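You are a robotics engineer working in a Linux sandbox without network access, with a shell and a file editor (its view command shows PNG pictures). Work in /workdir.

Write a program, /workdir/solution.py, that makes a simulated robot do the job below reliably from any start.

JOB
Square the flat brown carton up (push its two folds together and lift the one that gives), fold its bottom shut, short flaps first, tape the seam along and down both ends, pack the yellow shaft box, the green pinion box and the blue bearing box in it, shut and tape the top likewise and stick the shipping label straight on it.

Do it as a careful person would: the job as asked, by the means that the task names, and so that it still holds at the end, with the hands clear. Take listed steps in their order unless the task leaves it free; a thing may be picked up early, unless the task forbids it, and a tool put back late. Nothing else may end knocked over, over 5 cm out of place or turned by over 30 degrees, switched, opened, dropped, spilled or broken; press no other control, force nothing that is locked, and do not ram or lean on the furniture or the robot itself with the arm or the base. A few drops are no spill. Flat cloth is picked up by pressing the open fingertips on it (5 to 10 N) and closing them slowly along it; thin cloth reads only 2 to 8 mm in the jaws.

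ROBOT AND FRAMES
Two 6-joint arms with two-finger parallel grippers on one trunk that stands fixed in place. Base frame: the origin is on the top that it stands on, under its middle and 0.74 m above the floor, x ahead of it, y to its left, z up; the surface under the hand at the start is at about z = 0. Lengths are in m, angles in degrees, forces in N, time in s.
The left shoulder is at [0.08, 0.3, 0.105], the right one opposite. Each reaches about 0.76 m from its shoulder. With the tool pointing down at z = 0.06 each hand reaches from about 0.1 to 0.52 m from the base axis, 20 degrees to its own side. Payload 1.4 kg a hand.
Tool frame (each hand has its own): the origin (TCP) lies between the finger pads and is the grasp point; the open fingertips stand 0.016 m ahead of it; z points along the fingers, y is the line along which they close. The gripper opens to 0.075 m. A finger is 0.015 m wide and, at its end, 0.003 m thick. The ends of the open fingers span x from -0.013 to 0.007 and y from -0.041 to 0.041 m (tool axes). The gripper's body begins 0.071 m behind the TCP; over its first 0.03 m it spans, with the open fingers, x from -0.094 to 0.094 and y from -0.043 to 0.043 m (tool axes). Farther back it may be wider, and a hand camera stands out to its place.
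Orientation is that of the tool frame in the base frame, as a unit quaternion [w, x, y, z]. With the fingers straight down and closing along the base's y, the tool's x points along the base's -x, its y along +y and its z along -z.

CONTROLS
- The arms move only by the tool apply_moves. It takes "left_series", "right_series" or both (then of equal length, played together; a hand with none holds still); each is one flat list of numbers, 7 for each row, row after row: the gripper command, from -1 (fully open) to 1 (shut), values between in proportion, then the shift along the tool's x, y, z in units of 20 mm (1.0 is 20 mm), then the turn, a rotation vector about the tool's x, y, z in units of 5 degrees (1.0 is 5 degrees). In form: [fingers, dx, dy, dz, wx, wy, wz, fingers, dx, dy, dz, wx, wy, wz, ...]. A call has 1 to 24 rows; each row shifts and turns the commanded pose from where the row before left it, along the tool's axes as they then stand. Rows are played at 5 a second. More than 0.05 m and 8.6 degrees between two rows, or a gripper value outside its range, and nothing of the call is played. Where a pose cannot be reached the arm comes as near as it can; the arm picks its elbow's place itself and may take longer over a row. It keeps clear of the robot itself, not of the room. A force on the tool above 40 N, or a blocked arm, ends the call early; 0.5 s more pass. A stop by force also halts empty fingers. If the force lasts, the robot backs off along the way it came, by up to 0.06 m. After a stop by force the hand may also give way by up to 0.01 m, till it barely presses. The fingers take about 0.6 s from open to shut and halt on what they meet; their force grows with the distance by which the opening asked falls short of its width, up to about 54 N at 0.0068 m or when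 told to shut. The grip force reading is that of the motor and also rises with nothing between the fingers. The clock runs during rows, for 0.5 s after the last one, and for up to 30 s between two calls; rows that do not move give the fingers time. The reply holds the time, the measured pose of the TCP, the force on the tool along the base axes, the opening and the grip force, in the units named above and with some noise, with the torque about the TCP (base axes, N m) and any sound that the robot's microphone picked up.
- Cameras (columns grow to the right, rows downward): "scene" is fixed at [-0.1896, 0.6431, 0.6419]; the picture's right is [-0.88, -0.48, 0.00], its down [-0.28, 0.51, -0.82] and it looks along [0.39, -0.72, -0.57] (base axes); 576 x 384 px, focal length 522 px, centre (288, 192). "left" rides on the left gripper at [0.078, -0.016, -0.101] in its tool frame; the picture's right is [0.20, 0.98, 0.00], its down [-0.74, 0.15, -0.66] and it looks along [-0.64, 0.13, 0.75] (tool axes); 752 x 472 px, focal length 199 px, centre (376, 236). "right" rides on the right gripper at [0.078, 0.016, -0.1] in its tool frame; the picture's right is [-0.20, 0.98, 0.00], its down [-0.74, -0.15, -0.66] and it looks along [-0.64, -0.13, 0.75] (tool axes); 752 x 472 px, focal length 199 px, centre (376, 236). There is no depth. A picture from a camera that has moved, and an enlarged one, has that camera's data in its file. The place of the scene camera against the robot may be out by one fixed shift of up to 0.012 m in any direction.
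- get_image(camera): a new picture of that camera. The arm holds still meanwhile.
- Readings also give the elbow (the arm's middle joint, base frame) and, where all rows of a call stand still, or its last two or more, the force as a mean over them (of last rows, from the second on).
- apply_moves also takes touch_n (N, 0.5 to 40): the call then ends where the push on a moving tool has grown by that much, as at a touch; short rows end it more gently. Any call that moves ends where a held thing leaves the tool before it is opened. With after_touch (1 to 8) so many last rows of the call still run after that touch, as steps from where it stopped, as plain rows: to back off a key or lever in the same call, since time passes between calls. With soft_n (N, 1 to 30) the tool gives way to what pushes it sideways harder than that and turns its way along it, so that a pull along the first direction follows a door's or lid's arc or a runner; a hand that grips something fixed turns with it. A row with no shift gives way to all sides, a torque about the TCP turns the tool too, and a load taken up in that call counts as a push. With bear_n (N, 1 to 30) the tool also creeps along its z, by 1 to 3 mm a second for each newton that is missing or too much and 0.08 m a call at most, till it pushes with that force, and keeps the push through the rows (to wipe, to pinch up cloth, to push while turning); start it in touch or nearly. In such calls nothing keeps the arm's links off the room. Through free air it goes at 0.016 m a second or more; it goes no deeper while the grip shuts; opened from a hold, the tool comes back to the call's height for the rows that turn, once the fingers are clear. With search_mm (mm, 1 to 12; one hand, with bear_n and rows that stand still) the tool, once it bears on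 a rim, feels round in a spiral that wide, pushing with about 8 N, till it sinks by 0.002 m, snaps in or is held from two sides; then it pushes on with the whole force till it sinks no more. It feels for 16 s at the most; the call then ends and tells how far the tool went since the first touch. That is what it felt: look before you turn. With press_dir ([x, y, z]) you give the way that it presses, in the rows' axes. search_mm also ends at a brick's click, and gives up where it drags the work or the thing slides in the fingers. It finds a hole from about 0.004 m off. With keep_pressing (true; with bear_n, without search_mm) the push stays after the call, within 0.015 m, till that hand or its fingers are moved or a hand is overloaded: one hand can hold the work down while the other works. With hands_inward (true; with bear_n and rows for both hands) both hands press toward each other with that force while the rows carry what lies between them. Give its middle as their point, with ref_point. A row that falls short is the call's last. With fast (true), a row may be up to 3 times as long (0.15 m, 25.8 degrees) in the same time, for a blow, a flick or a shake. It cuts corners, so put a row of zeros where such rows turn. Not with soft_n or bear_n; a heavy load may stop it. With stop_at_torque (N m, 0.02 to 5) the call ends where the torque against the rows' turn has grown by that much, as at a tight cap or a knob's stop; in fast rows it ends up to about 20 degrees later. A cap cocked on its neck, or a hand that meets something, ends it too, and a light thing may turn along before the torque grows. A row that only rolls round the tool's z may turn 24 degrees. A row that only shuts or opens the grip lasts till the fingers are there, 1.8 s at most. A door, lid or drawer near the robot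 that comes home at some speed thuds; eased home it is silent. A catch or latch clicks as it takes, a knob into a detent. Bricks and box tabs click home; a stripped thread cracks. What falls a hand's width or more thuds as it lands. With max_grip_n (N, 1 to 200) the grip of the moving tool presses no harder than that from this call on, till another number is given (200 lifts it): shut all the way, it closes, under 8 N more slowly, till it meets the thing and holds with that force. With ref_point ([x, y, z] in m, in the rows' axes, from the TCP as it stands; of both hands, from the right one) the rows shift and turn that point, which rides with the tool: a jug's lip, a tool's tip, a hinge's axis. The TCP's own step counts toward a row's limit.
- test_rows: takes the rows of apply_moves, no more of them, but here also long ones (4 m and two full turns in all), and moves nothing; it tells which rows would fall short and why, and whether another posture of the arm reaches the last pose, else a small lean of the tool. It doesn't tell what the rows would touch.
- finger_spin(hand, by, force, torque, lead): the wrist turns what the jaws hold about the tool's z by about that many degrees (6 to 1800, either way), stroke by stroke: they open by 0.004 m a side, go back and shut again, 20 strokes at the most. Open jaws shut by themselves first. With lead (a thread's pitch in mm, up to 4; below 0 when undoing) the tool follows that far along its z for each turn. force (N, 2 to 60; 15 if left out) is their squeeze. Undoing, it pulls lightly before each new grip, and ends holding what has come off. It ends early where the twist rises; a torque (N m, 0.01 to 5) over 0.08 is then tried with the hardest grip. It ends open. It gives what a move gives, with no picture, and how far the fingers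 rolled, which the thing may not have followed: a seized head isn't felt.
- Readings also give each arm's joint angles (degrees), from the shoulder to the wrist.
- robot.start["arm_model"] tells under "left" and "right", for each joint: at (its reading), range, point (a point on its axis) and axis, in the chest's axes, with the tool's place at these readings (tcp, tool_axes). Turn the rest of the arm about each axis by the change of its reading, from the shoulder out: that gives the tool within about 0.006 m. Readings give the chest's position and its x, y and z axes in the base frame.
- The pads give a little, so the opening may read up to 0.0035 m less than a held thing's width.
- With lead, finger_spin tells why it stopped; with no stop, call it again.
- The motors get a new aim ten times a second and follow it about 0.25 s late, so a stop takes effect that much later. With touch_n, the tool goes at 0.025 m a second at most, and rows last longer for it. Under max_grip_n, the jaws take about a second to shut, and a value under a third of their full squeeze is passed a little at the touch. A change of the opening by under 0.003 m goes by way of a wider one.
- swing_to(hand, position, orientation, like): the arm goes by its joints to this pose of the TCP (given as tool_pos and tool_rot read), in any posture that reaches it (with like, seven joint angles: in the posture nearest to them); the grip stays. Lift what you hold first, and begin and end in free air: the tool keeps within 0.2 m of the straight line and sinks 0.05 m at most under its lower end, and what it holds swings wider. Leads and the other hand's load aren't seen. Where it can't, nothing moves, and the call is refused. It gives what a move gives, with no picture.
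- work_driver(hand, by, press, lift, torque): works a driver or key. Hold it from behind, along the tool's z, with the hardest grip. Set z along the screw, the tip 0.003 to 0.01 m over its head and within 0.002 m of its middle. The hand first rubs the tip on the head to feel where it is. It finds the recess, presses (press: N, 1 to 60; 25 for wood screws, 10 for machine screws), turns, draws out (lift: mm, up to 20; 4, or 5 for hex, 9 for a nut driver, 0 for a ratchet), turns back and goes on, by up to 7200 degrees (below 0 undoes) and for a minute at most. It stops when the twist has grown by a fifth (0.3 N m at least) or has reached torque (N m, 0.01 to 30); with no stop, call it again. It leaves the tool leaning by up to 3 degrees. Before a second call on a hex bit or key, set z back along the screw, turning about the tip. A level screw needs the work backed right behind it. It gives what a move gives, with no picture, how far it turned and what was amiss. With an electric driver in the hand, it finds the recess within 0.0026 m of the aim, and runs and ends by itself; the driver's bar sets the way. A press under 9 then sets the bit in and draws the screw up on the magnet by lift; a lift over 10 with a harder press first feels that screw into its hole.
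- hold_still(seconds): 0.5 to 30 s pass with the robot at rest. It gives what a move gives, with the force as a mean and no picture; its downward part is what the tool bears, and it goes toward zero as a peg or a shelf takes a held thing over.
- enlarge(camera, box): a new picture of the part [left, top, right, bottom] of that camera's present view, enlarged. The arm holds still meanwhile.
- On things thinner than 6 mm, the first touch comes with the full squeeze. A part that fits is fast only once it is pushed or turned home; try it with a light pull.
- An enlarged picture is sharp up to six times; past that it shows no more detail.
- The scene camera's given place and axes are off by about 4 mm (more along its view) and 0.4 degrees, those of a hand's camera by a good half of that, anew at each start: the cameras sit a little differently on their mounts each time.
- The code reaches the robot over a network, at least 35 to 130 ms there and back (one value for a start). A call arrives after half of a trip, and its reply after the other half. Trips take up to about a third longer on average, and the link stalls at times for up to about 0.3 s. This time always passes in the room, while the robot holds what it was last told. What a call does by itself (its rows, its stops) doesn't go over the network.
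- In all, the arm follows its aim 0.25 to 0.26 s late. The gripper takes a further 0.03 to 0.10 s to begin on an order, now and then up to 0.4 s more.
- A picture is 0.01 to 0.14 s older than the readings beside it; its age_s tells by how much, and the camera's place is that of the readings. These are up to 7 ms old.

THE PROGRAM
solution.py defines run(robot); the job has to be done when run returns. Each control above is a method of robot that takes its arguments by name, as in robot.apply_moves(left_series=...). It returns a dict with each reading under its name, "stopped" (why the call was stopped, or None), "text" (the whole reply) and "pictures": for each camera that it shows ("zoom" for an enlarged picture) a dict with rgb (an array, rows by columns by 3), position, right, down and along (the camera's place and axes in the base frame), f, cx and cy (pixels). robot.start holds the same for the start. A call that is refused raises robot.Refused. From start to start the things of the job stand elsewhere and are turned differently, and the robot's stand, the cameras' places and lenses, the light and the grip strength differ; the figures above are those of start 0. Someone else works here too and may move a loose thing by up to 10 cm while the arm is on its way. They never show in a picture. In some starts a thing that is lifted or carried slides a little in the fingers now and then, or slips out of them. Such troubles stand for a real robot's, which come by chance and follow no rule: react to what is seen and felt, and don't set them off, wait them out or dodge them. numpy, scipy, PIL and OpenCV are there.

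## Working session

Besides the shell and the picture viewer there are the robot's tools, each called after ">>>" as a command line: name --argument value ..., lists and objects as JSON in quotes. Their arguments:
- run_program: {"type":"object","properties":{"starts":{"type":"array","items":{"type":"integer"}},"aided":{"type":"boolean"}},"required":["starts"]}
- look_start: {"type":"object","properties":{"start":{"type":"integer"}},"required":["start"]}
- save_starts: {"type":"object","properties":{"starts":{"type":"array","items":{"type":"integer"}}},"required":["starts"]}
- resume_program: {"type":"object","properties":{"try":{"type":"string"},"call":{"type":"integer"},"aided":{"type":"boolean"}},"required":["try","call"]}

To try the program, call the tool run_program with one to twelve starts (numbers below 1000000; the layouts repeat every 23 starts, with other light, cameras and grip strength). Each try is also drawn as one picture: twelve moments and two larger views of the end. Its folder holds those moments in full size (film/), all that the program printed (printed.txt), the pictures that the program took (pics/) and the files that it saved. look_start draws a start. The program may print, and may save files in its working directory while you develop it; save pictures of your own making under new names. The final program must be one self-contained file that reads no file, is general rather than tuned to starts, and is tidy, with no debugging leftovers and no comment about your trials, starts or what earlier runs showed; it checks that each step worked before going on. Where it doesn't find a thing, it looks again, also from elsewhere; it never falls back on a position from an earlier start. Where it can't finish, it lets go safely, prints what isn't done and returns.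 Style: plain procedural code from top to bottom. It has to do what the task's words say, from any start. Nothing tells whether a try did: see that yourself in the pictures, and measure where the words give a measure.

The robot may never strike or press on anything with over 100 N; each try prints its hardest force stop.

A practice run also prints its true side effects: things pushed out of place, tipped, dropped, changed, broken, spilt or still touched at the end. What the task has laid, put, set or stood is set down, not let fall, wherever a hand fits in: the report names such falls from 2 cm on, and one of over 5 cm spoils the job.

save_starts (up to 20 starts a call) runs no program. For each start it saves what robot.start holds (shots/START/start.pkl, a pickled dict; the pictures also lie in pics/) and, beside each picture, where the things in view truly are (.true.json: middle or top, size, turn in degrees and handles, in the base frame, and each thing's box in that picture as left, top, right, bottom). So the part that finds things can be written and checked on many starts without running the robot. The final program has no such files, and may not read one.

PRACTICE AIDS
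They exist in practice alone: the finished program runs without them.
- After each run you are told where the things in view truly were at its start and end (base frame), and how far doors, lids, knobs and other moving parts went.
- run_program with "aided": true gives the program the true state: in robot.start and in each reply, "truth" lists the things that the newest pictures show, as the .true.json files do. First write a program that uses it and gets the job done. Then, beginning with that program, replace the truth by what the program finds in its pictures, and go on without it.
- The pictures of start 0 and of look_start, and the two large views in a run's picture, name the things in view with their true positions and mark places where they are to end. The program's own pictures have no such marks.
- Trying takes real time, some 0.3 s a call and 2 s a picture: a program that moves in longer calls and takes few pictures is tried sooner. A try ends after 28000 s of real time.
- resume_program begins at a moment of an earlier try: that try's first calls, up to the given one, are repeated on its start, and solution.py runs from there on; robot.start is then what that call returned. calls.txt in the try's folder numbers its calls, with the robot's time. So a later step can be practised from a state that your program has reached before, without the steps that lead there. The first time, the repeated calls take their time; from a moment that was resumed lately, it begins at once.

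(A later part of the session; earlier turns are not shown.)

```bash
cd /workdir && cat src/kin.py src/shapes.py
```

```text
import re

import cv2
import numpy as np
from scipy.optimize import least_squares
from scipy.sparse.csgraph import dijkstra
from scipy.spatial.transform import Rotation

X, Y, Z = np.eye(3)
SIDE = {"left": 1.0, "right": -1.0}
OTHER = {"left": "right", "right": "left"}


class Trouble(Exception):
    """A step did not work."""


# ---------------------------------------------------------------- poses

def unit(v):
    v = np.asarray(v, float)
    return v / np.maximum(np.linalg.norm(v, axis=-1, keepdims=True), 1e-12)


def rot(axis, degrees):
    """Rotation matrix, or one for each of several angles."""
    x, y, z = unit(axis)
    skew = np.array([[0, -z, y], [z, 0, -x], [-y, x, 0]])
    angle = np.radians(np.asarray(degrees, float))[..., None, None]
    return np.eye(3) + np.sin(angle) * skew + (1 - np.cos(angle)) * (skew @ skew)


def rotvec(R):
    return Rotation.from_matrix(R).as_rotvec()


def turned_by(vector):
    return cv2.Rodrigues(np.asarray(vector, float))[0]


def pose(p=(0, 0, 0), R=np.eye(3)):
    p = np.asarray(p, float)
    T = np.zeros(np.broadcast_shapes(p.shape[:-1], R.shape[:-2]) + (4, 4))
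    T[..., :3, :3], T[..., :3, 3], T[..., 3, 3] = R, p, 1
    return T


def inv(T):
    return pose(-T[:3, :3].T @ T[:3, 3], T[:3, :3].T)


def at(T, points):
    return np.asarray(points, float) @ T[:3, :3].T + T[:3, 3]


def shifted(T, d):
    return pose(T[..., :3, 3] + d, T[..., :3, :3])


def about(point, axis, degrees):
    R = rot(axis, degrees)
    return pose(point - R @ point, R)


def frame(z, y):
    """Axes with z as given and y as nearly as possible as given."""
    z = unit(z)
    x = unit(np.cross(y, z))
    return np.stack([x, np.cross(z, x), z], -1)


def blend(A, B, s):
    return pose(A[:3, 3] + s * (B[:3, 3] - A[:3, 3]), A[:3, :3] @ turned_by(s * rotvec(A[:3, :3].T @ B[:3, :3])))


def gap(A, B):
    """Distance (m) and angle (degrees) between two poses."""
    c = (np.trace(A[:3, :3].T @ B[:3, :3]) - 1) / 2
    return np.linalg.norm(A[:3, 3] - B[:3, 3]), np.degrees(np.arccos(np.clip(c, -1, 1)))


def sin(degrees):
    return np.sin(np.radians(degrees))


def cos(degrees):
    return np.cos(np.radians(degrees))


def heading(degrees):
    return np.stack([cos(degrees), sin(degrees), np.zeros_like(degrees, float)], -1)


def bearing(v):
    return np.degrees(np.arctan2(v[1], v[0]))


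def wrap(degrees, period=360.0):
    return (degrees + period / 2) % period - period / 2


def flat_pose(x, y, yaw, z=0.0):
    return pose((x, y, z), rot(Z, yaw))


def pointing(toward, tilt, roll):
    """Tool axes: fingers down, then tilted toward a heading, then rolled."""
    return rot(Z, toward) @ rot(Y, 180 - np.asarray(tilt)) @ rot(Z, -np.asarray(roll))


def grid(*values):
    return [v.ravel() for v in np.meshgrid(*values, indexing="ij")]


# ---------------------------------------------------------------- arm kinematics

UPPER_ARM, FOREARM, WRIST = 0.264, np.array([0.245, 0.06]), 0.074
TCP_FROM_WRIST = np.array([0.044, 0.0, 0.1663])


def arm_base(hand):
    return np.array([0.06, 0.3 * SIDE[hand], 0.105])


def joint_limits(hand):
    yaw = (-173, 148) if hand == "left" else (-148, 173)
    return np.array([yaw, (-88, 118), (2, 175), (-88, 88), (-88, 88), (-118, 118)], float).T


def forward(hand, q):
    """Tool pose, and the shoulder, elbow and two wrist points, at joint angles q."""
    q = np.moveaxis(np.asarray(q, float), -1, 0)
    R = rot(Z, q[0])
    shoulder = arm_base(hand) + 0.02 * R[..., 0]
    elbow = shoulder + UPPER_ARM * (R @ rot(Y, q[1]))[..., 2]
    wrist = elbow + R @ rot(Y, q[1] + q[2]) @ [-FOREARM[1], 0, FOREARM[0]]
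    R = R @ rot(Y, q[1] + q[2] + q[3])
    centre = wrist + WRIST * R[..., 2]
    R = R @ rot(X, -q[4]) @ rot(Z, -q[5])
    return pose(centre + R @ TCP_FROM_WRIST, R), (shoulder, elbow, wrist, centre)


def inverse(hand, T):
    """Joint angles for a tool pose, and the degrees left to the nearest limit (below 0: out of reach)."""
    T = np.asarray(T)
    x, y, z = (T[..., :3, k] for k in range(3))
    w = T[..., :3, 3] - T[..., :3, :3] @ TCP_FROM_WRIST - arm_base(hand)
    yaw, out = np.degrees(np.arctan2(w[..., 1], w[..., 0])), np.hypot(w[..., 0], w[..., 1])
    pitch = (np.degrees(np.arctan2(np.sum(z * heading(yaw), -1), z[..., 2])) + 45) % 360 - 45
    swing = np.degrees(np.arcsin(np.clip(np.sum(z * heading(yaw + 90), -1), -1, 1)))
    unrolled = cos(pitch)[..., None] * heading(yaw) - sin(pitch)[..., None] * Z
    roll = np.degrees(np.arctan2(np.sum(unrolled * y, -1), np.sum(unrolled * x, -1)))
    r, h = out - 0.02 - WRIST * sin(pitch), w[..., 2] - WRIST * cos(pitch)
    fore = np.hypot(*FOREARM)
    stretch = (r ** 2 + h ** 2 - UPPER_ARM ** 2 - fore ** 2) / (2 * UPPER_ARM * fore)
    bend = np.degrees(np.arccos(np.clip(stretch, -1, 1)))
    lift = np.degrees(np.arctan2(r, h) - np.arctan2(fore * sin(bend), UPPER_ARM + fore * cos(bend)))
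    elbow = bend + np.degrees(np.arctan2(FOREARM[1], FOREARM[0]))
    q = np.stack([yaw, lift, elbow, pitch - lift - elbow, swing, roll], -1)
    low, high = joint_limits(hand)
    return q, np.minimum.reduce([np.min(q - low, -1), np.min(high - q, -1), (0.99 - stretch) * 100, (out - 0.05) * 300])


# ---------------------------------------------------------------- shapes: balls for the robot, blocks for the rest

TIP = np.array([-0.003, 0.0, 0.016])
MAST = np.array([(-0.26 * z, 0, z, 0.055 if z < 0.1 else 0.03) for z in np.arange(0.02, 0.7, 0.04)])


def string_of(a, b, radius, count):
    points = np.linspace(a, b, count, axis=-2)
    return np.concatenate([points, np.full_like(points[..., :1], radius)], -1)


def finger_balls(width):
    """Balls (x, y, z, radius) that fill the fingers, in the tool's frame."""
    balls = []
    for z, back in ((0.013, -0.010), (0.003, -0.016), (-0.009, -0.024), (-0.022, -0.032), (-0.037, -0.045), (-0.056, -0.084)):
        radius = 0.0015 + 0.15 * (0.016 - z)
        front = 0.005 - radius
        for y in (width / 2 + radius, -width / 2 - radius):
            balls.append(string_of((front, y, z), (back, y, z), radius, 2 + int((front - back) / 0.022)))
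    return np.vstack(balls)


def palm_balls(hand):
    """Balls that fill the gripper's body and its camera, in the tool's frame."""
    camera = np.array([0.086, -0.017 * SIDE[hand], -0.11])
    parts = [string_of((-0.044, 0, -0.11), (-0.044, 0, -0.175), 0.032, 3),
             string_of((0, 0, -0.122), camera, 0.008, 6)[:-1], [(*camera, 0.014)]]
    return np.vstack(parts + [string_of((x, -0.032, -0.08), (x, 0.032, -0.08), 0.016, 3) for x in (-0.076, -0.044, -0.012)])


def arm_balls(hand, q, gripper):
    """The given balls of the gripper followed by the arm's, in the base frame."""
    T, (shoulder, elbow, wrist, centre) = forward(hand, q)
    across = heading(np.asarray(q, float)[..., 0] + 90)
    outward = np.cross(centre - wrist, across) / WRIST
    up = np.cross(unit(wrist - elbow), across)
    points = gripper[:, :3] @ np.swapaxes(T[..., :3, :3], -1, -2) + T[..., None, :3, 3]
    return np.concatenate([np.concatenate([points, np.broadcast_to(gripper[:, 3:], points[..., :1].shape)], -1),
                           string_of(centre + 0.035 * outward, centre + 0.066 * outward, 0.034, 2),
                           string_of(wrist, (wrist + centre) / 2 + 0.015 * outward, 0.043, 2),
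                           string_of(elbow + 0.045 * up + 0.22 * (wrist - elbow), wrist, 0.036, 6),
                           string_of(elbow, elbow, 0.05, 1), string_of(elbow, shoulder, 0.038, 7)], -2)


def block(T, size):
    return T, np.asarray(size, float) / 2


def off_blocks(balls, blocks):
    """The least distance between a set of balls (or each of many sets) and some blocks."""
    least = np.full(balls.shape[:-2], 1.0)
    for T, half in blocks:
        beyond = np.abs((balls[..., :3] - T[:3, 3]) @ T[:3, :3]) - half
        x, y, z = beyond[..., 0], beyond[..., 1], beyond[..., 2]
        outside = np.sqrt(np.maximum(x, 0) ** 2 + np.maximum(y, 0) ** 2 + np.maximum(z, 0) ** 2)
        least = np.minimum(least, np.min(outside + np.minimum(np.maximum(np.maximum(x, y), z), 0) - balls[..., 3], -1))
    return least


def off_balls(balls, others):
    squares = (np.sum(balls[..., :3] ** 2, -1)[..., :, None] + np.sum(others[..., :3] ** 2, -1)[..., None, :]
               - 2 * balls[..., :3] @ np.swapaxes(others[..., :3], -1, -2))
    return np.min(np.sqrt(np.maximum(squares, 0)) - balls[..., :, None, 3] - others[..., None, :, 3], (-1, -2))


def off_table(balls):
    return np.min(balls[..., 2] - balls[..., 3], -1)


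# ---------------------------------------------------------------- the carton
# Its frame lies in its middle: x along the long walls, z from the bottom to the top. Walls and flaps are
# numbered round z, beginning with the short wall at +x. A flap is open at 0 degrees and shut at 90.

LENGTH, WIDTH, HEIGHT, CARD, FLAP = 0.24, 0.17, 0.102, 0.004, 0.086


def carton_walls(corner):
    """For each wall its frame (x outward, z toward the top), length and height, at a corner angle (90 is square)."""
    slant = heading(-corner) * WIDTH / 2
    walls = []
    for k, (middle, outward) in enumerate(((X * LENGTH / 2, 90 - corner), (-slant, 90), (-X * LENGTH / 2, 270 - corner), (slant, 270))):
        T = pose(middle + heading(outward) * CARD / 2, rot(Z, outward))
        walls.append((T, LENGTH, HEIGHT) if k % 2 else (T, WIDTH, HEIGHT - 2 * CARD))
    return walls


def carton_blocks(K, corner=90.0, bottom=(0, 0, 0, 0), top=(0, 0, 0, 0)):
    """The four walls, the four bottom flaps and the four top flaps."""
    walls = carton_walls(corner)
    blocks = [block(K @ T, (CARD, length, height)) for T, length, height in walls]
    for end, angles in ((-1, bottom), (1, top)):
        for (T, length, height), angle in zip(walls, angles):
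            hinge = K @ T @ pose(end * height / 2 * Z, rot(Y, -end * angle))
            blocks.append(block(hinge @ pose(end * FLAP / 2 * Z), (CARD, length - 0.006, FLAP)))
    return blocks


# ---------------------------------------------------------------- the tape gun
# Its frame lies in the roller's middle: x along the handle toward the roller, z up as it lies on the table.

ROLLER, ROLL, HUB, GUN_LEVEL = 0.012, 0.053, 0.036, 0.029
ROLL_MIDDLE, HANDLE_ROOT, HANDLE_END = np.array([[-0.1025, 0.0595, 0], [-0.1615, 0.0335, 0], [-0.295, 0.0335, 0]])
GUN_HOLD = pose((-0.1795, 0.0335, -0.007), frame(-Z, -Y))
GUN_BALLS = np.vstack([string_of(-0.017 * Z, 0.017 * Z, ROLLER, 3), string_of(HANDLE_ROOT, HANDLE_END + 0.015 * X, 0.018, 5),
                       string_of((-0.03, 0.018, 0), (-0.05, 0.035, 0), 0.024, 2),
                       [(*(ROLL_MIDDLE + 0.028 * heading(a)), 0.03) for a in range(0, 360, 60)]])


def carried(T, balls):
    return np.column_stack([at(T, balls[:, :3]), balls[:, 3]])
```

```bash
cd /workdir && cat src/motion.py src/pictures.py
```

```text
# ---------------------------------------------------------------- moving

STATE = {}
AIM, GRIP, LOAD = {}, {}, {}        # for each hand: commanded pose, commanded opening, balls of what it holds
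WORLD = {}                          # for each thing: the blocks to keep clear of
STIFFNESS = np.array([80.0, 80.0, 80.0, 10.0, 10.0, 10.0])     # of the joints, N m per radian


class Slipped(Trouble):
    """A held thing left the fingers."""


def note(reply):
    STATE["reply"] = reply
    return reply


def tool(hand):
    """The tool's pose as the motors read it."""
    reply = STATE["reply"]
    w, x, y, z = reply[hand + "_tool_rot"]
    return pose(reply[hand + "_tool_pos"], Rotation.from_quat([x, y, z, w]).as_matrix())


def opening(hand):
    return STATE["reply"][hand + "_width"]


def force(hand):
    reply = STATE["reply"]
    return np.array(reply.get(hand + "_mean force", reply[hand + "_ft_force"]))


def lag(hand, point=TIP):
    """How far a point of the tool is from where it was told to be."""
    return at(tool(hand), point) - at(AIM[hand], point)


def connect(robot):
    STATE["robot"] = robot
    note(robot.start)
    for hand in SIDE:
        AIM[hand], GRIP[hand], LOAD[hand] = tool(hand), 0.075, np.zeros((0, 4))


def placing(point, R, local=TIP):
    """The tool pose with axes R that brings a point of the tool to a place."""
    return pose(point - R @ np.asarray(local, float), R)


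def reachable(hand, T):
    """The pose itself, or the one that the joints' limits allow in its stead."""
    q, margin = inverse(hand, T)
    if margin >= 0.5:
        return T
    print("clipped", hand, T[:3, 3].round(3), q.round(0), round(margin, 1))  # DBG
    if margin < -15:
        raise Trouble(f"the {hand} arm does not reach")
    low, high = joint_limits(hand)
    low[2] = 24
    return forward(hand, np.clip(q, low + 0.6, high - 0.6))[0]


def pressing(hand, T, *loads):
    """The command that makes the soft arm stand at T while it exerts forces, each given with its point."""
    q = inverse(hand, T)[0]
    _, (shoulder, elbow, wrist, centre) = forward(hand, q)
    across = heading(q[0] + 90)
    axes = np.array([Z, across, across, across, unit(np.cross(centre - wrist, across)), -T[:3, 2]])
    points = np.array([arm_base(hand), shoulder, elbow, wrist, centre, centre])
    torque = sum(np.cross(axes, point - points) @ push for point, push in loads)
    low, high = joint_limits(hand)
    return forward(hand, np.clip(q + np.degrees(torque / STIFFNESS), low + 1, high - 1))[0]


def aim_after_stop(hand, path, why):
    """Where the commanded pose lies after a call was ended early."""
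    row = re.search(r"row (\d+)", why)
    here = tool(hand)
    if not row or "row's line" not in why:
        return here
    k = min(int(row.group(1)), len(path) - 1)
    along = [blend(path[i - 1], path[i], s) for i in range(max(1, k - 2), k + 1) for s in np.linspace(0, 1, 21)]
    return min(along, key=lambda T: np.hypot(*(np.array(gap(T, here)) * (1, 0.001))))


def play(tracks, **options):
    """Play equally long lists of poses, one pose a row. Returns why it stopped early, or None."""
    count = len(next(iter(tracks.values())))
    size = int(np.ceil(count / np.ceil(count / 24)))
    for first in range(0, count, size):
        series, paths = {}, {}
        for hand, poses in tracks.items():
            paths[hand] = [AIM[hand]] + [reachable(hand, T) for T in poses[first:first + size]]
            rows = []
            for A, B in zip(paths[hand], paths[hand][1:]):
                step = inv(A) @ B
                rows += [1 - GRIP[hand] / 0.0375, *(step[:3, 3] / 0.02), *(np.degrees(rotvec(step[:3, :3])) / 5)]
            series[hand + "_series"] = [float(v) for v in rows]
        why = note(STATE["robot"].apply_moves(**series, **options))["stopped"]
        for hand, path in paths.items():
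            AIM[hand] = aim_after_stop(hand, path, why) if why else path[-1]
        if why:
            print("   stop:", why)  # DBG
            if "left the tool" in why:
                raise Slipped("it slipped out of the fingers")
            return why
    return None


def move(goals, speed=0.15, turn=35.0, **options):
    """Take one or both hands along straight lines through their poses, in step with each other."""
    goals = {hand: np.reshape(poses, (-1, 4, 4)) for hand, poses in goals.items()}
    tracks = {hand: [AIM[hand]] for hand in goals}
    for k in range(len(next(iter(goals.values())))):
        gaps = np.array([gap(tracks[hand][-1], goals[hand][k]) for hand in goals])
        rows = max(1, int(np.ceil(5 * np.max(gaps / (speed, turn)) - 0.01)))
        for hand in goals:
            begin = tracks[hand][-1]
            tracks[hand] += [blend(begin, goals[hand][k], (i + 1) / rows) for i in range(rows)]
    return play({hand: poses[1:] for hand, poses in tracks.items()}, **options)


def go(hand, goals, speed=0.15, turn=35.0, **options):
    return move({hand: goals}, speed, turn, **options)


def nudge(hand, shift, speed=0.15, **options):
    return go(hand, shifted(AIM[hand], shift), speed, **options)


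def jaws(hand, width, **options):
    GRIP[hand] = width
    play({hand: [AIM[hand]]}, **options)
    return opening(hand)


# ---------------------------------------------------------------- finding a way through free air

JOINT_WEIGHT = np.array([1.0, 1.0, 1.0, 0.8, 0.8, 0.6])


def gripper_balls(hand):
    return np.vstack([finger_balls(max(GRIP[hand], opening(hand))), palm_balls(hand), LOAD[hand]])


def body_now(hand):
    return arm_balls(hand, inverse(hand, tool(hand))[0], gripper_balls(hand))


def things(*but):
    return [b for name, blocks in WORLD.items() if name not in but for b in blocks]


def off_itself(hand, balls):
    """The gripper's distance from its own upper arm and foot, and the whole arm's from the mast."""
    foot = string_of(arm_base(hand), arm_base(hand) - 0.07 * Z, 0.045, 2)
    return np.minimum.reduce([off_balls(balls[..., :-18, :], balls[..., -7:, :]), off_balls(balls[..., :-14, :], foot),
                              off_balls(balls, MAST)])


def joint_line(a, b, step):
    return np.linspace(a, b, 2 + int(np.linalg.norm((b - a) * JOINT_WEIGHT) / step))


def plan(hand, target, wanted=0.025):
    """Joint angles that lead to a target and keep clear of everything, as far as the two ends themselves do."""
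    gripper, blocks, other = gripper_balls(hand), things(), body_now(OTHER[hand])
    ends = np.array([inverse(hand, AIM[hand])[0], target])

    def room(q):
        balls = arm_balls(hand, q, gripper)
        return np.stack([off_blocks(balls[:, :-3], blocks), off_table(balls), off_balls(balls, other), off_itself(hand, balls)], -1)

    def free(q):
        away = np.linalg.norm((q[:, None] - ends) * JOINT_WEIGHT, axis=-1)
        needed = np.minimum(wanted, np.min(at_ends - 0.004 + 0.0007 * away[..., None], 1))
        back, margin = inverse(hand, forward(hand, q)[0])
        return np.all(room(q) >= needed, -1) & (np.abs(back - q).max(-1) < 1) & (margin > np.minimum(1, away.min(1) - 3))

    at_ends = room(ends)
    random, (low, high) = np.random.default_rng(0), joint_limits(hand)
    for count, spread in ((0, 0), (100, 15), (200, 30), (400, 55)):
        samples = ends[0] + random.random((count, 1)) * (ends[1] - ends[0]) + random.normal(0, spread, (count, 6))
        lifted = [inverse(hand, shifted(T, d))[0] for T in forward(hand, ends)[0] for d in (0.05 * Z, 0.12 * Z, -0.05 * T[:3, 2])]
        samples = np.clip(np.vstack([samples, lifted]), low + 3, high - 3)
        nodes = np.vstack([ends, samples[free(samples)]])
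        cost = np.linalg.norm((nodes[:, None] - nodes) * JOINT_WEIGHT, axis=-1) + 8
        tried = set()
        for _ in range(30 + 2 * count):
            before = dijkstra(cost, indices=1, return_predecessors=True)[1]
            if before[0] < 0:
                break
            path = [0]
            while path[-1] != 1:
                path.append(before[path[-1]])
            for a, b in zip(path, path[1:]):
                if (a, b) not in tried and not free(joint_line(nodes[a], nodes[b], 3.0)).all():
                    cost[a, b] = cost[b, a] = 0
                    break
                tried.add((a, b))
            else:
                return nodes[path]
    if wanted > 0.01:
        return plan(hand, target, 0.008)
    raise Trouble(f"the {hand} arm finds no free way")


def settle(hand):
    """In free air a light hand is where it was told to be; if it seems not to be, the reckoning has strayed."""
    distance, angle = gap(tool(hand), AIM[hand])
    if len(LOAD[hand]) == len(GUN_BALLS) or (distance < 0.007 and angle < 1.6):
        return False
    print(f"   settle {hand} {distance:.3f} {angle:.1f}")  # DBG
    AIM[hand] = tool(hand)
    return True


def travel(hand, goal):
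    """Move a hand through free air to a pose or to joint angles; gently if it holds something."""
    target = inverse(hand, reachable(hand, goal))[0] if np.shape(goal) == (4, 4) else np.asarray(goal, float)
    loaded = len(LOAD[hand]) > 0
    settle(hand)
    corners = plan(hand, target)
    poses = []
    for a, b in zip(corners, corners[1:]):
        fine = forward(hand, np.linspace(a, b, 11))[0]
        steps = np.array([gap(A, B) for A, B in zip(fine, fine[1:])]) / ((0.04, 8.0) if loaded else (0.06, 13.0))
        rows = int(np.ceil(max(10 * steps.max(), np.abs(b - a).max() / 14, 0.1)))
        poses += list(forward(hand, np.linspace(a, b, rows + 1)[1:])[0])
    if play({hand: poses}, fast=not loaded):
        raise Trouble(f"the {hand} arm met something on its way")
    if settle(hand):
        go(hand, poses[-1])


def rest_pose(hand):
    return np.array([5.0 * SIDE[hand], -25, 95, 65, 0, 0])


# ---------------------------------------------------------------- choosing how to hold the hand

def touching(point, R, push, width):
    """The tool poses with axes R at which the fingers, coming along push, just touch at a point."""
    balls = finger_balls(width)[:8]
    way = np.einsum("...ji,...j->...i", R, np.broadcast_to(push, R.shape[:-1]))
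    ahead = np.max(way @ balls[:, :3].T + balls[:, 3], -1) - way @ TIP
    return placing(point - ahead[..., None] * push, R)


def awkwardness(hand, options, width, blocks, others=None, load=np.zeros((0, 4))):
    """For each option (a row of poses, each with its blocks) how near it comes to joint limits and to things."""
    gripper = np.vstack([finger_balls(width), palm_balls(hand)])
    gripper[:, 3] -= np.maximum(0, 0.028 - 0.25 * (TIP[2] - gripper[:, 2]))
    q, margin = inverse(hand, options)
    margin = np.where(np.abs(np.diff(q, axis=1)).max((1, 2), initial=0) > 75, -90, margin.min(1))
    cost = 100 - margin
    best = np.argsort(-margin)[:600]
    best = best[margin[best] > 0]
    room = np.ones(len(best))
    for k in range(options.shape[1] if len(best) else 0):
        balls = arm_balls(hand, q[best, k], np.vstack([gripper, load]))
        room = np.minimum.reduce([room, off_blocks(balls[:, :-3], blocks[k]), off_table(balls), off_itself(hand, balls)])
        if others is not None:
            room = np.minimum(room, off_balls(balls, others[k]))
    cost[best] = np.exp(-margin[best] / 9) + np.exp(-np.maximum(room, -0.03) / 0.009)
    STATE["why"] = margin, dict(zip(best, room))  # DBG
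    return cost


def best_option(hand, options, width, blocks, others=None, extra=0.0):
    cost = awkwardness(hand, options, width, blocks, others) + extra
    k = np.argmin(cost)
    print(f"   option {hand} {k} cost {cost[k]:.2f} margin {STATE['why'][0][k]:.0f} room {STATE['why'][1].get(k, 0):.3f}")  # DBG
    if cost[k] > 6:
        raise Trouble(f"the {hand} hand has no room")
    return options[k]


def best_pair(options, width, blocks, extra=None):
    """One option for each hand, so that the two also keep clear of each other."""
    costs, picks, bodies = {}, {}, {}
    for hand in SIDE:
        cost = awkwardness(hand, options[hand], width, blocks) + (extra[hand] if extra else 0)
        order = np.argsort(cost)[:400]
        picks[hand] = np.concatenate([order[:12], order[12:60:4], order[60::16]])
        costs[hand] = cost[picks[hand]]
        gripper = np.vstack([finger_balls(width)[::2], palm_balls(hand)])
        bodies[hand] = arm_balls(hand, inverse(hand, options[hand][picks[hand]])[0], gripper)[..., :-10, :]
    room = np.array([off_balls(body, bodies["right"]).min(-1) for body in bodies["left"]])
    total = costs["left"][:, None] + costs["right"] + np.exp(-np.maximum(room - 0.008, -0.03) / 0.009)
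    i, j = np.unravel_index(np.argmin(total), total.shape)
    print(f"   pair {picks['left'][i]} {picks['right'][j]} cost {costs['left'][i]:.2f} {costs['right'][j]:.2f} room {room[i, j]:.3f}")  # DBG
    if total[i, j] > 8:
        raise Trouble("the hands have no room")
    return {"left": options["left"][picks["left"][i]], "right": options["right"][picks["right"][j]]}


# ---------------------------------------------------------------- pictures

def camera_pose(picture):
    R = np.column_stack([picture["right"], picture["down"], picture["along"]])
    return pose(picture["position"], Rotation.from_matrix(R).as_matrix())


def project(picture, points):
    p = at(inv(picture["pose"]), points)
    return p[..., :2] / np.maximum(p[..., 2:], 1e-3) * picture["f"] + (picture["cx"] - 0.5, picture["cy"] - 0.5)


def rays(picture, pixels):
    xy = (np.asarray(pixels, float) - (picture["cx"] - 0.5, picture["cy"] - 0.5)) / picture["f"]
    return np.concatenate([xy, np.ones_like(xy[..., :1])], -1) @ picture["pose"][:3, :3].T


def on_level(picture, pixels, height):
    d, eye = rays(picture, pixels), picture["pose"][:3, 3]
    return eye + d * ((height - eye[2]) / np.minimum(d[..., 2:], -1e-3))


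def take(camera, box=None):
    robot = STATE["robot"]
    if box is None:
        reply = robot.get_image(camera=camera)
    else:
        reply = robot.enlarge(camera=camera, box=[int(round(v)) for v in box])
    if "truth" in reply: STATE["truth"] = reply["truth"]; SEEN.update(truth())  # DBG
    picture = reply["pictures"][camera if box is None else "zoom"]
    return dict(picture, pose=camera_pose(picture), camera=camera)
```

```bash
cd /workdir && cat src/carton.py src/aid.py src/steps.py src/dbg.py src/dbgtail.py exp/e8.py
```

```text
# ---------------------------------------------------------------- handling the carton

CARTON = {"K": None, "corner": 2.0, "bottom": [0.0] * 4, "top": [0.0] * 4}
END = {"bottom": -1, "top": 1}


def carton_at(**changes):
    return carton_blocks(**{**CARTON, **changes})


def set_carton(**changes):
    CARTON.update(changes)
    WORLD["carton"] = carton_at()


def on_table(K, height=0.0):
    lowest = min(T[2, 3] - np.abs(T[2, :3]) @ half for T, half in carton_at(K=K))
    return shifted(K, (height - lowest) * Z)


def facing(K, long):
    """Which of the two long or the two short walls is on each hand's side."""
    k = int(long)
    if (K @ carton_walls(90)[k][0])[1, 0] < 0:
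        k += 2
    return {"left": k, "right": (k + 2) % 4}


def squeeze_plan(goal, long):
    K = CARTON["K"]
    path = [on_table(blend(K, goal, s), 0.02) for s in np.linspace(0, 1, 7)]
    toward, tilt = grid(np.arange(0, 360, 10), [-60, -50, -40, -30, -20, -10, 10, 20, 30, 40, 50, 60])
    holds, options = touching(np.zeros(3), pointing(toward, tilt, 0), -Z, 0.05), {}
    walls = {hand: carton_walls(CARTON["corner"])[k][0] for hand, k in facing(path[3], long).items()}
    for hand in SIDE:
        options[hand] = np.array([K] + path + [goal]) @ (walls[hand] @ pose(X * CARD / 2, frame(X, Y)) @ holds)[:, None]
    tracks = best_pair(options, 0.05, [carton_at(K=T) + things("carton") for T in [K] + path + [goal]])
    return tracks, {hand: (np.array([K] + path + [goal]) @ walls[hand])[:, :3, 0] for hand in SIDE}


def carry(goal, long):
    """Take the carton between both hands by two opposite walls and set it down in another pose."""
    goal = on_table(goal)
    tracks, outward = squeeze_plan(goal, long)
    for hand in SIDE:
        GRIP[hand] = 0.05
        travel(hand, shifted(tracks[hand][0], 0.035 * outward[hand][0]))
    depth = 0.008
    for _ in range(3):
        move({hand: shifted(tracks[hand][0], -depth * outward[hand][0]) for hand in SIDE}, 0.06)
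        given = np.mean([lag(hand) @ outward[hand][0] for hand in SIDE])
        sh("squeeze")  # DBG
        if given > 0.007:
            break
        depth += 0.01 - max(given, 0)
    move({hand: shifted(tracks[hand][1:], -depth * outward[hand][1:]) for hand in SIDE}, 0.08, 30)
    sh("carried")  # DBG
    move({hand: shifted(tracks[hand][-1], 0.035 * outward[hand][-1]) for hand in SIDE}, 0.06)
    set_carton(K=goal)


def hinge_frame(end, k):
    """A flap's hinge: x outward, z along the open flap."""
    T, _, height = carton_walls(CARTON["corner"])[k]
    return CARTON["K"] @ T @ pose(END[end] * height / 2 * Z, rot(X, 0 if end == "top" else 180))


def fold_plan(end, long, angles, radius=0.06):
    askew, tilt, roll = grid(np.arange(-60, 61, 10), np.arange(20, 61, 5), np.arange(-30, 31, 15))
    options, outward = {}, {}
    for hand, k in facing(CARTON["K"], long).items():
        F = hinge_frame(end, k) @ pose(R=rot(Y, -angles))
        outward[hand] = F[:, :3, 0]
        axes = pointing(bearing(-hinge_frame(end, k)[:3, 0]) + askew, tilt, roll)[:, None]
        options[hand] = touching((F @ [CARD / 2, 0, radius, 1])[:, :3], np.repeat(axes, len(angles), 1), -outward[hand], 0.0)
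    blocks = [carton_at(**{end: [a if k % 2 == long else now for k, now in enumerate(CARTON[end])]}) for a in angles]
    extra = (askew / 80) ** 2 + (roll / 80) ** 2
    return best_pair(options, 0.0, [b + things("carton") for b in blocks], {hand: extra for hand in SIDE}), outward

BOXES = {"yellow shaft box": (0.165, 0.036, 0.034), "green pinion box": (0.054, 0.054, 0.03), "blue bearing box": (0.052, 0.052, 0.02)}
PLACE = {}
def put(name, T, size):
    PLACE[name] = T
    WORLD[name] = [block(T, size)]
def see_box(name, camera):
    take(camera); t = truth().get(name)
    if t: put(name, pose(t['centre'], rot(Z, t['yaw'])), BOXES[name])
    return bool(t)
def see_carton():
    c = true_carton()
    if not c['fresh']: take('scene'); c = true_carton()
    set_carton(K=c['K'], corner=c['corner'], bottom=list(c['bottom']), top=list(c['top']))
def set_gun(t):
    PLACE['gun'] = pose(t['centre'], rot(Z, t['yaw'])) @ pose([0.1415,-0.0505,0]); WORLD['gun'] = [block(pose(t['centre'], rot(Z, t['yaw'])), t['size'])]
def see_gun(camera):
    take(camera); t = truth().get('red tape gun')
    if t: set_gun(t)
    return bool(t)
def survey():
    if 'scene' not in STATE['robot'].start['pictures']:
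        for c in ('left','right','scene'): take(c)
    see_carton()
    for n, t in SEEN.items():
        if n in BOXES or n in ('leaflet','label feeder'): put(n, pose(t['centre'], rot(Z, t['yaw'])), t['size'])
    if 'red tape gun' in SEEN: set_gun(SEEN['red tape gun'])
    STATE['taper'] = 'left' if 'gun' not in PLACE or PLACE['gun'][1,3] > 0 else 'right'
    STATE['packer'] = OTHER[STATE['taper']]
def find_boxes():
    hand = STATE['packer']
    if all(n in PLACE for n in BOXES): return
    travel(hand, pose([0.3, 0.25*SIDE[hand], 0.2], pointing(-10*SIDE[hand], 15, 0)))
    for n in BOXES:
        if n not in PLACE: see_box(n, hand)


# ---------------------------------------------------------------- the small boxes

def box_holds(name, T):
    """The tool poses from above that take a box across its width."""
    size = BOXES[name]
    turns = np.arange(0, 360, 180 if size[0] > 0.07 else 90)
    return T @ pose((0, 0, max(0.021, size[2] - 0.008) - size[2] / 2), pointing(turns, 0, 0))


def box_balls(name, held):
    length, width, height = BOXES[name]
    ends = np.array([length - height, 0, 0]) / 2
    rows = [string_of(-ends + y * Y, ends + y * Y, 0.55 * height, 3) for y in ((height - width) / 2, (width - height) / 2)]
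    return carried(held, np.vstack(rows))


def pick_box(name, places):
    """Take a box so that it can be set down at one of the places. Returns the tool's pose for that."""
    hand = STATE["packer"]
    GRIP[hand] = 0.075
    for _ in range(4):
        seen = PLACE[name]
        holds = box_holds(name, seen)
        ends = np.array([place @ inv(seen) @ holds for place in places])
        cost = awkwardness(hand, np.stack([holds, shifted(holds, 0.07 * Z)], 1), 0.075, [things(name)] * 2)
        cost = cost + awkwardness(hand, ends.reshape(-1, 1, 4, 4), 0.07, [things(name)]).reshape(len(places), -1)
        i, j = np.unravel_index(np.argmin(cost), cost.shape)
        travel(hand, shifted(holds[j], 0.06 * Z))
        if see_box(name, hand) and gap(PLACE[name], seen)[0] < 0.02:
            break
    hold = min(box_holds(name, PLACE[name]), key=lambda T: gap(T, holds[j])[1])
    GRIP[hand] = min(0.075, BOXES[name][1] + 0.022)
    go(hand, [shifted(hold, 0.04 * Z), hold], 0.08)
    jaws(hand, 0.0, max_grip_n=30)
    LOAD[hand] = box_balls(name, inv(hold) @ PLACE[name])
    del WORLD[name]
    nudge(hand, 0.06 * Z)
    if abs(opening(hand) - BOXES[name][1]) > 0.008:
        raise Slipped(f"the {name} is not in the fingers")
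    return places[i], ends[i, j]


def move_box(name, places):
    hand = STATE["packer"]
    for _ in range(4):
        try:
            place, end = pick_box(name, places)
            travel(hand, shifted(end, 0.05 * Z))
            go(hand, shifted(end, 0.012 * Z))
            go(hand, shifted(end, -0.002 * Z), 0.04)
        except Slipped:
            LOAD[hand] = np.zeros((0, 4))
            see_box(name, hand) or see_box(name, "scene")
            continue
        jaws(hand, min(0.075, BOXES[name][1] + 0.016))
        LOAD[hand] = np.zeros((0, 4))
        put(name, place, BOXES[name])
        nudge(hand, 0.05 * Z)
        return
    raise Trouble(f"the {name} could not be moved")


def outline(T, size):
    x, y = grid(np.linspace(-0.5, 0.5, 7) * size[0], np.linspace(-0.5, 0.5, 3) * size[1])
    return carried(T, np.column_stack([x, y, 0 * x, 0 * x]))


def clear_the_middle():
    """Set the small boxes aside, in front of the packing arm."""
    side = SIDE[STATE["packer"]]
    for name in BOXES:
        if np.min(side * outline(PLACE[name], BOXES[name])[:, 1]) > 0.265:
            continue
        size = BOXES[name]
        spots = [flat_pose(x, side * y, yaw, size[2] / 2) for x, y, yaw in zip(*grid(np.arange(0.2, 0.321, 0.02), (0.3, 0.33, 0.37), (0, 90, 180, 270)))]
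        spots = [T for T in spots if size[0] < 0.07 or (abs(T[0, 0]) > 0.9 and 0.23 < T[0, 3] < 0.27 and abs(T[1, 3]) > 0.32)]
        room = np.array([min(0.035, off_blocks(outline(T, size), things(name))) + 0.1 * side * T[1, 3] for T in spots])
        move_box(name, [T for T, r in zip(spots, room) if r > room.max() - 0.002])


# ---------------------------------------------------------------- squaring the carton up

WORK = np.array([0.25, 0.0, 0.0])


def lying_frame():
    """On the table under the wall that the carton lies on, x toward the fold that rises."""
    x, y, _ = carton_at()[1][0][:3, 3]
    return flat_pose(x, y, bearing(CARTON["K"][:3, 0]))


def touch_down(hand, T):
    """Lower the hand on to what it should just touch at T; returns how much higher that was."""
    go(hand, shifted(T, 0.014 * Z))
    go(hand, shifted(T, -0.015 * Z), 0.025, touch_n=4)
    return at(tool(hand), TIP)[2] - at(T, TIP)[2]


def draw_to_middle():
    hand = STATE["taper"]
    for _ in range(3):
        C = lying_frame()
        way = WORK + 0.01 * C[:3, 0] - C[:3, 3]
        if np.linalg.norm(way) < 0.025:
            return
        GRIP[hand] = 0.07
        toward, tilt = grid(bearing(C[:3, 0]) + np.arange(0, 360, 90), (-15, 0, 15, 30))
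        first = touching(at(C, (0.05, 0, 0.012)), pointing(toward, tilt, 0), -Z, 0.07)
        first = best_option(hand, np.stack([first, shifted(first, way)], 1), 0.07, [things()] * 2, extra=np.abs(tilt) / 100)[0]
        travel(hand, shifted(first, 0.04 * Z))
        first = shifted(first, touch_down(hand, first) * Z)
        sh("drag touch", [hand])  # DBG
        track = [shifted(first, s * way) for s in np.linspace(0, 1, 5)]
        go(hand, [pressing(hand, T, (at(T, TIP), -7 * Z + 3 * unit(way) * (k > 0))) for k, T in enumerate(track)], 0.07)
        sh("dragged", [hand])  # DBG
        go(hand, shifted(track[-1], 0.05 * Z))
        see_carton()


def square_up():
    """Stop one fold with a hand, push the other one up and over, and bend the corners past square so that they stay."""
    pusher, stopper = STATE["taper"], STATE["packer"]
    C = lying_frame()
    along = C[:3, 0]
    GRIP[stopper], GRIP[pusher] = 0.0, 0.06
    stop = placing(at(C, (-0.14, 0, 0.003)), pointing(bearing(along) + 10 * SIDE[stopper], 55, 90 * SIDE[stopper]))
    travel(stopper, shifted(stop, 0.04 * Z))
    stop = shifted(stop, touch_down(stopper, stop) * Z)
    sh("stop", [stopper])  # DBG

    def on_arc(angle, push):
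        fold = at(C, (LENGTH / 2 + 0.174 * cos(angle), 0, CARD + 0.174 * sin(angle)))
        axes = pointing(bearing(-along), np.interp(angle, (20, 120), (34, 10)), 0)
        return placing(fold + push * unit(at(C, (-LENGTH / 2, 0, 0.01)) - fold), axes, (-0.018, 0, 0.006))

    travel(pusher, shifted(on_arc(2, -0.018), 0.04 * Z))
    higher = touch_down(pusher, on_arc(2, -0.018)) + 0.001
    sh(f"push {higher:.4f}", [pusher])  # DBG
    first = shifted(on_arc(2, 0.004), higher * Z)
    move({pusher: pressing(pusher, first, (at(first, TIP), -5 * along)), stopper: shifted(stop, 0.018 * along)}, 0.04)
    sh("in")  # DBG
    go(pusher, [on_arc(a, 0.03) for a in (10, 20, 30)] + [on_arc(a, 0.02) for a in range(45, 76, 15)], 0.08)
    sh("75")  # DBG
    for _ in range(2):
        go(pusher, [on_arc(a, 0.012) for a in (90, 105, 120, 136)], 0.1)
        note(STATE["robot"].hold_still(seconds=6))
        sh("136")  # DBG
        go(pusher, [on_arc(a, 0.005) for a in (120, 105, 90)], 0.12)
    go(pusher, [on_arc(a, -0.005) for a in (75, 60, 45)], 0.12)
    nudge(stopper, 0.05 * Z - 0.04 * along)
    see_carton()

import time, pickle, json
np.set_printoptions(precision=4, suppress=True, linewidth=200)
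T0 = time.time()
import builtins
def print(*a):
    with open('log.txt', 'a') as f: builtins.print(*a, file=f)
SEEN = {}
def truth():
    t = {t['name'].replace('flat brown carton','c'): t for t in STATE.get('truth') or []}
    return t
_note = note
def note(reply):
    if 'truth' in reply:
        STATE['truth'] = reply['truth']; SEEN.update(truth())
    odd = [l for l in reply['text'].splitlines() if not re.match(r'(clock|left_|right_|chest|stopped|stops so far|(left|right) joints allow)', l)]
    if odd: print('   TEXT', f"{reply['clock']:.0f}", ' / '.join(odd)[:300])
    return _note(reply)
REC = []
_play = play
def play(tracks, **o):
    why = _play(tracks, **o)
    r = STATE['reply']
    for h in tracks: REC.append((h, r['clock'], AIM[h], tool(h), r[h+'_ft_force'], r[h+'_ft_torque'], why))
    return why
WN = ('right','front','left','back')
CT = dict(corner=2.0, bottom=[0.]*4, top=[0.]*4)
def true_carton():
    """K, corner, bottom, top from the truth"""
    t = truth()
    for n in ('left','right','back'):
        if f'c {n} wall' in t: CT['corner'] = 180 - t[f'c {n} wall']['now'] if n == 'back' else t[f'c {n} wall']['now']
    for e in ('bottom','top'):
        for k, n in enumerate(WN):
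            if f'c {n} {e} flap' in t: CT[e][k] = t[f'c {n} {e} flap']['now']
    B = carton_blocks(pose(), CT['corner'], CT['bottom'], CT['top']); a, b = [], []
    for k, n in enumerate(WN):
        w = t.get('c' if n == 'front' else f'c {n} wall')
        if w: a.append(B[k][0][:3,3]); b.append(w['centre'])
        for j, e, s in ((4,'bottom',-1),(8,'top',1)):
            w = t.get(f'c {n} {e} flap')
            if w:
                a += [B[j+k][0][:3,3], at(B[j+k][0], -s*FLAP/2*Z)]; b += [w['centre'], w['pivot']]
    if len(a) >= 4:
        a, b = np.array(a), np.array(b)
        if np.linalg.svd(a - a.mean(0))[1][1] > 0.03:
            R, rs = Rotation.align_vectors(b - b.mean(0), a - a.mean(0)); R = R.as_matrix()
            CT['K'] = pose(b.mean(0) - R @ a.mean(0), R); CT['res'] = rs; CT['fresh'] = True
            return CT
    CT['fresh'] = False
    return CT
def cs():
    c = true_carton(); t = truth()
    if not c['fresh']: return '(no carton)'
    K = c['K']; f = lambda e: ','.join(f"{c[e][k]:.0f}" + ('' if f'c {n} {e} flap' in t else '?') for k, n in enumerate(WN))
    up = K[2,:3]; k = np.argmax(np.abs(up))
    return f"K{K[:3,3].round(3)} yaw{bearing(K[:3,0] if k else K[:3,1]):.0f} up{'+' if up[k]>0 else '-'}{'xyz'[k]}~{np.degrees(np.arccos(min(1,abs(up[k])))):.0f} c{c['corner']:.0f} b[{f('bottom')}] t[{f('top')}]" + (f" RES{c['res']:.3f}" if c['res'] > 0.008 else '')
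def sh(tag, hands=('left','right'), things=True):
    r = STATE['reply']
    s = f"[{r['clock']:.0f}s/{time.time()-T0:.0f}] {tag}:"
    for h in hands:
        s += f" {h[0]}{np.round(at(tool(h),TIP),3)} e{np.round(lag(h)*1000).astype(int)} {gap(tool(h),AIM[h])[1]:.0f}d F{np.round(force(h)).astype(int)}" + (f" w{opening(h):.4f}" if abs(opening(h)-GRIP[h])>0.001 else '')
    print(re.sub(r' +', ' ', s + (' | ' + cs() if things and truth() else '')).replace('[ ','['))
def zoom(p, size=0.5):
    sc = STATE.get('scene0')
    if sc is None:
        sc = STATE['robot'].start['pictures'].get('scene')
        sc = dict(sc, pose=camera_pose(sc)) if sc else take('scene')
        STATE['scene0'] = sc
    u, v = project(sc, p); w = size / 2 * sc['f'] / np.linalg.norm(sc['pose'][:3,3] - p); w = min(w, 288); h = w * 2 / 3
    u = np.clip(u, w, 576 - w); v = np.clip(v, h, 384 - h)
    return take('scene', [u - w, v - h, u + w, v + h])
def tp(p, head=0, tilt=0, roll=0):
    return pose(p, pointing(head, tilt, roll))
def chk(hand, Ts):
    for T in np.reshape(Ts, (-1,4,4)):
        q, m = inverse(hand, T)
        if m < 1: print('UNREACHABLE', hand, T[:3,3], q.round(0), round(m,1))
    return Ts
KNOWN=('yellow shaft box','green pinion box','blue bearing box','label feeder','leaflet','shipping label')
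def others():
    for n,t in truth().items():
        if n not in KNOWN and not n.startswith('c ') and n!='c': print('      ',{k:v for k,v in t.items() if k not in ('size','foot_top_z') or 'gun' not in n})
    r=STATE['reply']; e={k: v for k, v in r.items() if k not in ('truth','text','pictures','clock','stopped') and not k.startswith(('left','right','chest','stop'))}
    if e: print('      ',e)
def true_world():
    for n, t in SEEN.items():
        if n != 'c' and not n.startswith('c ') and 'size' in t and 'centre' in t: WORLD[n] = [block(pose(t['centre'], rot(Z, t['yaw'])), t['size'])]
    c = true_carton()
    if 'K' in c: WORLD['carton'] = carton_blocks(c['K'], c['corner'], c['bottom'], c['top'])
    return c
L, R = ['left'], ['right']
def sync():
    c = true_world()
    if not c['fresh']: take('scene'); c = true_world()
    set_carton(K=c['K'], corner=c['corner'], bottom=list(c['bottom']), top=list(c['top'])); return c['K']
def pic(size=0.7): zoom(CARTON['K'][:3,3]+0.05*Z,size)
def wait(t): note(STATE['robot'].hold_still(seconds=t))

_run = run
def run(robot):
    import traceback
    try: _run(robot)
    except Exception: print(''.join([l for l in traceback.format_exc().splitlines(True) if '^^' not in l and '~~' not in l][-9:])[-1200:])
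    pickle.dump(REC, open('rec.pkl', 'wb'))
def run(robot):
    connect(robot); survey(); find_boxes(); sh('start',[])
    clear_the_middle(); sh('cleared',[]); print({n:PLACE[n][:2,3].round(2) for n in BOXES})
    draw_to_middle(); square_up(); sh('squared',[])
    carry(pose(WORK,rot(Z,90)@rot(X,180)),False); see_carton(); sh('flipped'); pic()
    ang=np.arange(0,136,15.)
    tr,out=fold_plan('bottom',0,ang)
    for h in SIDE:
        GRIP[h]=0.0; travel(h,shifted(tr[h][0],0.03*out[h][0]))
    sh('ready')
    def to(ks): move({h:tr[h][ks] for h in SIDE},0.08)
    for k in (0,2,4,6,8,9):
        to([max(k-1,0),k]); sh(f'fold {ang[k]}')
    pic()
    def up(): to([8,6,4,2,1]); sh('free',[])
    up()
    for t in (0.5,8):
        to([2,4,6,8,9]); move({h:shifted(AIM[h],-0.01*out[h][9]) for h in SIDE}); wait(t); sh('held'); up()
    wait(5); sh('wait',[])
    pic()
```

```bash
cd /workdir && cat dry.py off.py sheet.py mk.sh pr.sh; ls runs shots/19 shots/19/pics; nproc; free -g
```

```text
# kinematic dry run: python3 dry.py START [-q]
import sys,json,pickle,time,builtins
start=int(sys.argv[1]); quiet='-q' in sys.argv
exec(compile(open('/workdir/solution.py').read(),'solution.py','exec'))
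def print(*a):
    s=' '.join(map(str,a))
    if not quiet or any(w in s for w in ('clipped','Error','Trouble','File','not done')): builtins.print(s[:170])
class Fake:
    class Refused(Exception): pass
    def __init__(s):
        s.start=pickle.load(open(f'/workdir/shots/{start}/start.pkl','rb'))
        s.truth={}
        for c in ('scene','left','right'):
            for t in json.load(open(f'/workdir/shots/{start}/pics/000_{c}.true.json'))['things']: s.truth[t['name']]=t
        s.start['truth']=list(s.truth.values()); s.r=dict(s.start); STATE['reply']=s.r; s.T={h:tool(h) for h in SIDE}; s.calls=0
    def reply(s):
        s.calls+=1
        for h in SIDE:
            x,y,z,w=Rotation.from_matrix(s.T[h][:3,:3]).as_quat(); s.r[h+'_tool_pos']=s.T[h][:3,3].copy(); s.r[h+'_tool_rot']=[w,x,y,z]
        s.r['text']=''; return dict(s.r)
    def apply_moves(s,fast=False,**k):
        for h in SIDE:
            if h+'_series' in k:
                rows=np.reshape(k[h+'_series'],(-1,7))
                for r in rows:
                    if np.linalg.norm(r[1:4])*0.02>0.05*(3 if fast else 1) or np.linalg.norm(r[4:])*5>8.6*(3 if fast else 1) or abs(r[0])>1: raise s.Refused(f'row {r}')
                    s.T[h]=s.T[h]@pose(r[1:4]*0.02,turned_by(np.radians(r[4:]*5)))
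                s.r[h+'_width']=(1-r[0])*0.0375
                if r[0]>0.99:
                    near=[n for n in BOXES if n in PLACE and np.linalg.norm(PLACE[n][:3,3]-s.T[h][:3,3])<0.03]
                    if near: s.w=BOXES[near[0]][1]
                    elif 'gun' in PLACE and gap(PLACE['gun']@GUN_HOLD,s.T[h])[0]<0.03: s.w=0.022
                    elif not len(LOAD[h]): continue
                    s.r[h+'_width']=s.w
        s.r['clock']+=len(rows)*0.2+0.6; return s.reply()
    def hold_still(s,seconds): s.r['clock']+=seconds; return s.reply()
    def get_image(s,camera): return {'pictures':{camera:s.start['pictures'][camera]}}
    def enlarge(s,camera,box): return {'pictures':{'zoom':s.start['pictures'][camera]}}
_sc=see_carton
def see_carton(*a,**k):
    if CARTON['K'] is None: return _sc()
    who=sys._getframe(1).f_code.co_name; C=lying_frame()
    if who=='draw_to_middle': set_carton(K=shifted(CARTON['K'],sys._getframe(1).f_locals['way']))
    if who=='square_up': set_carton(corner=88.,K=pose(C[:3,3]+0.089*Z,CARTON['K'][:3,:3]))
def see_box(n,c): return True
def sh(tag,*a): print(f"[{STATE['reply']['clock']:.0f}s/{time.time()-T0:.0f}]",tag)
import os; os.chdir('/tmp')
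f=Fake(); run(f); builtins.print(start,'clock',round(f.r['clock']),'calls',f.calls,'cpu',round(time.time()-T0))
# offline helpers
import json,glob,pickle,sys,os
from PIL import Image
for f in open('/workdir/parts.txt').read().split(): exec(open('/workdir/'+f).read())
np.set_printoptions(precision=4,suppress=True,linewidth=200)
def load(path):
    path=sorted(glob.glob('/workdir/'+path))[0].rsplit('.',1)[0]
    d=json.load(open(path+'.json')); d['rgb']=np.array(Image.open(path+'.png').convert('RGB')); d['pose']=camera_pose(d); return d
def tp(p, head=0, tilt=0, roll=0):
    return pose(p, rot(Z, head) @ rot(Y, 180 - tilt) @ rot(Z, -roll))
def save(im,name='a'): Image.fromarray(im).save(f'/workdir/v/{name}.png')
def fake(ql=None,qr=None):
    """offline robot state"""
    r={'clock':0}
    for h,q in (('left',ql),('right',qr)):
        T=forward(h,rest_pose(h) if q is None else q)[0]; x,y,z,w=Rotation.from_matrix(T[:3,:3]).as_quat()
        r[h+'_tool_pos']=T[:3,3]; r[h+'_tool_rot']=[w,x,y,z]; r[h+'_width']=0.0; AIM[h]=T; GRIP[h]=0.075; LOAD[h]=np.zeros((0,4))
    STATE['reply']=r
def cam(eye,look=(0.22,0,0.12),f=700,W=480,H=400):
    z=unit(np.subtract(look,eye)); R=frame(z,-Z if abs(z[2])<0.99 else -X); return dict(pose=pose(eye,R),f=f,cx=W/2,cy=H/2,W=W,H=H)
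def render(c,balls,blocks):
    W,H=c['W'],c['H']; d=unit(rays(c,np.stack(np.meshgrid(np.arange(W),np.arange(H)),-1))); e=c['pose'][:3,3]
    t=np.where(d[...,2]<0,-e[2]/np.minimum(d[...,2],-1e-6),9); P=e+d*t[...,None]
    im=np.zeros((H,W,3))+(150+20*((np.floor(P[...,0]*10)+np.floor(P[...,1]*10))%2))[...,None]; dep=t.copy(); light=unit([0.3,-0.5,0.8])
    for T,h in blocks:
        o=at(inv(T),e); dd=d@T[:3,:3]; dd=np.where(np.abs(dd)<1e-9,1e-9,dd); t1=(-h-o)/dd; t2=(h-o)/dd; lo=np.minimum(t1,t2); tn=lo.max(-1); ok=(tn<np.maximum(t1,t2).min(-1))&(tn<dep)&(tn>0)
        s=0.55+0.45*np.abs(T[:3,:3].T@light)[lo.argmax(-1)]; im[ok]=s[ok][:,None]*[220,160,90]; dep[ok]=tn[ok]
    for B,col in zip(balls,([90,120,255],[90,220,120],[255,80,80],[200,200,200])):
        for b in B:
            u,v=project(c,b[:3]); r=b[3]*c['f']/max(0.05,np.linalg.norm(b[:3]-e))*1.4+2; sl=np.s_[max(0,int(v-r)):max(0,int(v+r)),max(0,int(u-r)):max(0,int(u+r))]
            m=d[sl]@(b[:3]-e); disc=m**2-np.sum((b[:3]-e)**2)+b[3]**2; tn=m-np.sqrt(np.maximum(disc,0)); ok=(disc>0)&(tn<dep[sl])
            n=(e+d[sl]*tn[...,None]-b[:3])/b[3]; im[sl][ok]=(0.6+0.4*(n@light))[ok][:,None]*col; dep[sl][ok]=tn[ok]
    return im.clip(0,255).astype(np.uint8)
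def body(hand,T,w=0.0,load=np.zeros((0,4))):
    return arm_balls(hand,inverse(hand,T)[0],np.vstack([finger_balls(w),palm_balls(hand),load]))
import sys,glob,os
from PIL import Image, ImageDraw
# usage: sheet.py [run-prefix|-] [cols] [first] [last] [width] [pattern]
a=sys.argv[1:]+[None]*6
run=sorted(glob.glob('/workdir/runs/'+(a[0] if a[0] and a[0]!='-' else '')+'*'),key=lambda p:int(os.path.basename(p).split('_')[0]))[-1]
cols=int(a[1] or 3); W=int(a[4] or 576)
fs=sorted(glob.glob(run+'/'+(a[5] or 'pics/*.png')))
fs=[f for f in fs if '/pics/000_' not in f]
fs=fs[int(a[2] or 0):int(a[3] or 999)]
H=W*2//3
S=Image.new('RGB',(cols*W,max(8,H*((len(fs)+cols-1)//cols))))
for k,f in enumerate(fs):
    im=Image.open(f).convert('RGB'); s=min(W/im.width,H/im.height); im=im.resize((int(im.width*s),int(im.height*s)),Image.LANCZOS)
    ImageDraw.Draw(im).text((3,3),os.path.basename(f)[:-4],fill=(255,255,0))
    S.paste(im,((k%cols)*W,(k//cols)*H))
S.save('/workdir/v/a.png'); print(run,len(fs),S.size)
#!/bin/bash
# usage: mk.sh exp.py  -> solution.py = lib + debug + experiment
cd /workdir
cat $(cat parts.txt) src/dbg.py "$@" src/dbgtail.py > solution.py
python3 -c "import ast;ast.parse(open('/workdir/solution.py').read())"
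date +%T
#!/bin/bash
cd /workdir; d=$(ls -d runs/$1* | sort -t/ -k2 -n | tail -1); echo $d; cat $d/printed.txt $d/log.txt
runs:
003_start1
004_start1
005_start1
006_start10
007_start19
008_start19
009_start19
010_start19
011_start19
012_start19
013_start19
014_start19
015_start19
016_start1
016_start10
016_start19
016_start5
017_start19
018_start19
019_start19

shots/19:
pics
start.pkl

shots/19/pics:
000_left.json
000_left.png
000_left.true.json
000_right.json
000_right.png
000_right.true.json
000_scene.json
000_scene.png
000_scene.true.json
2
               total        used        free      shared  buff/cache   available
Mem:               3           0           3           0           0           3
Swap:              0           0           0
```

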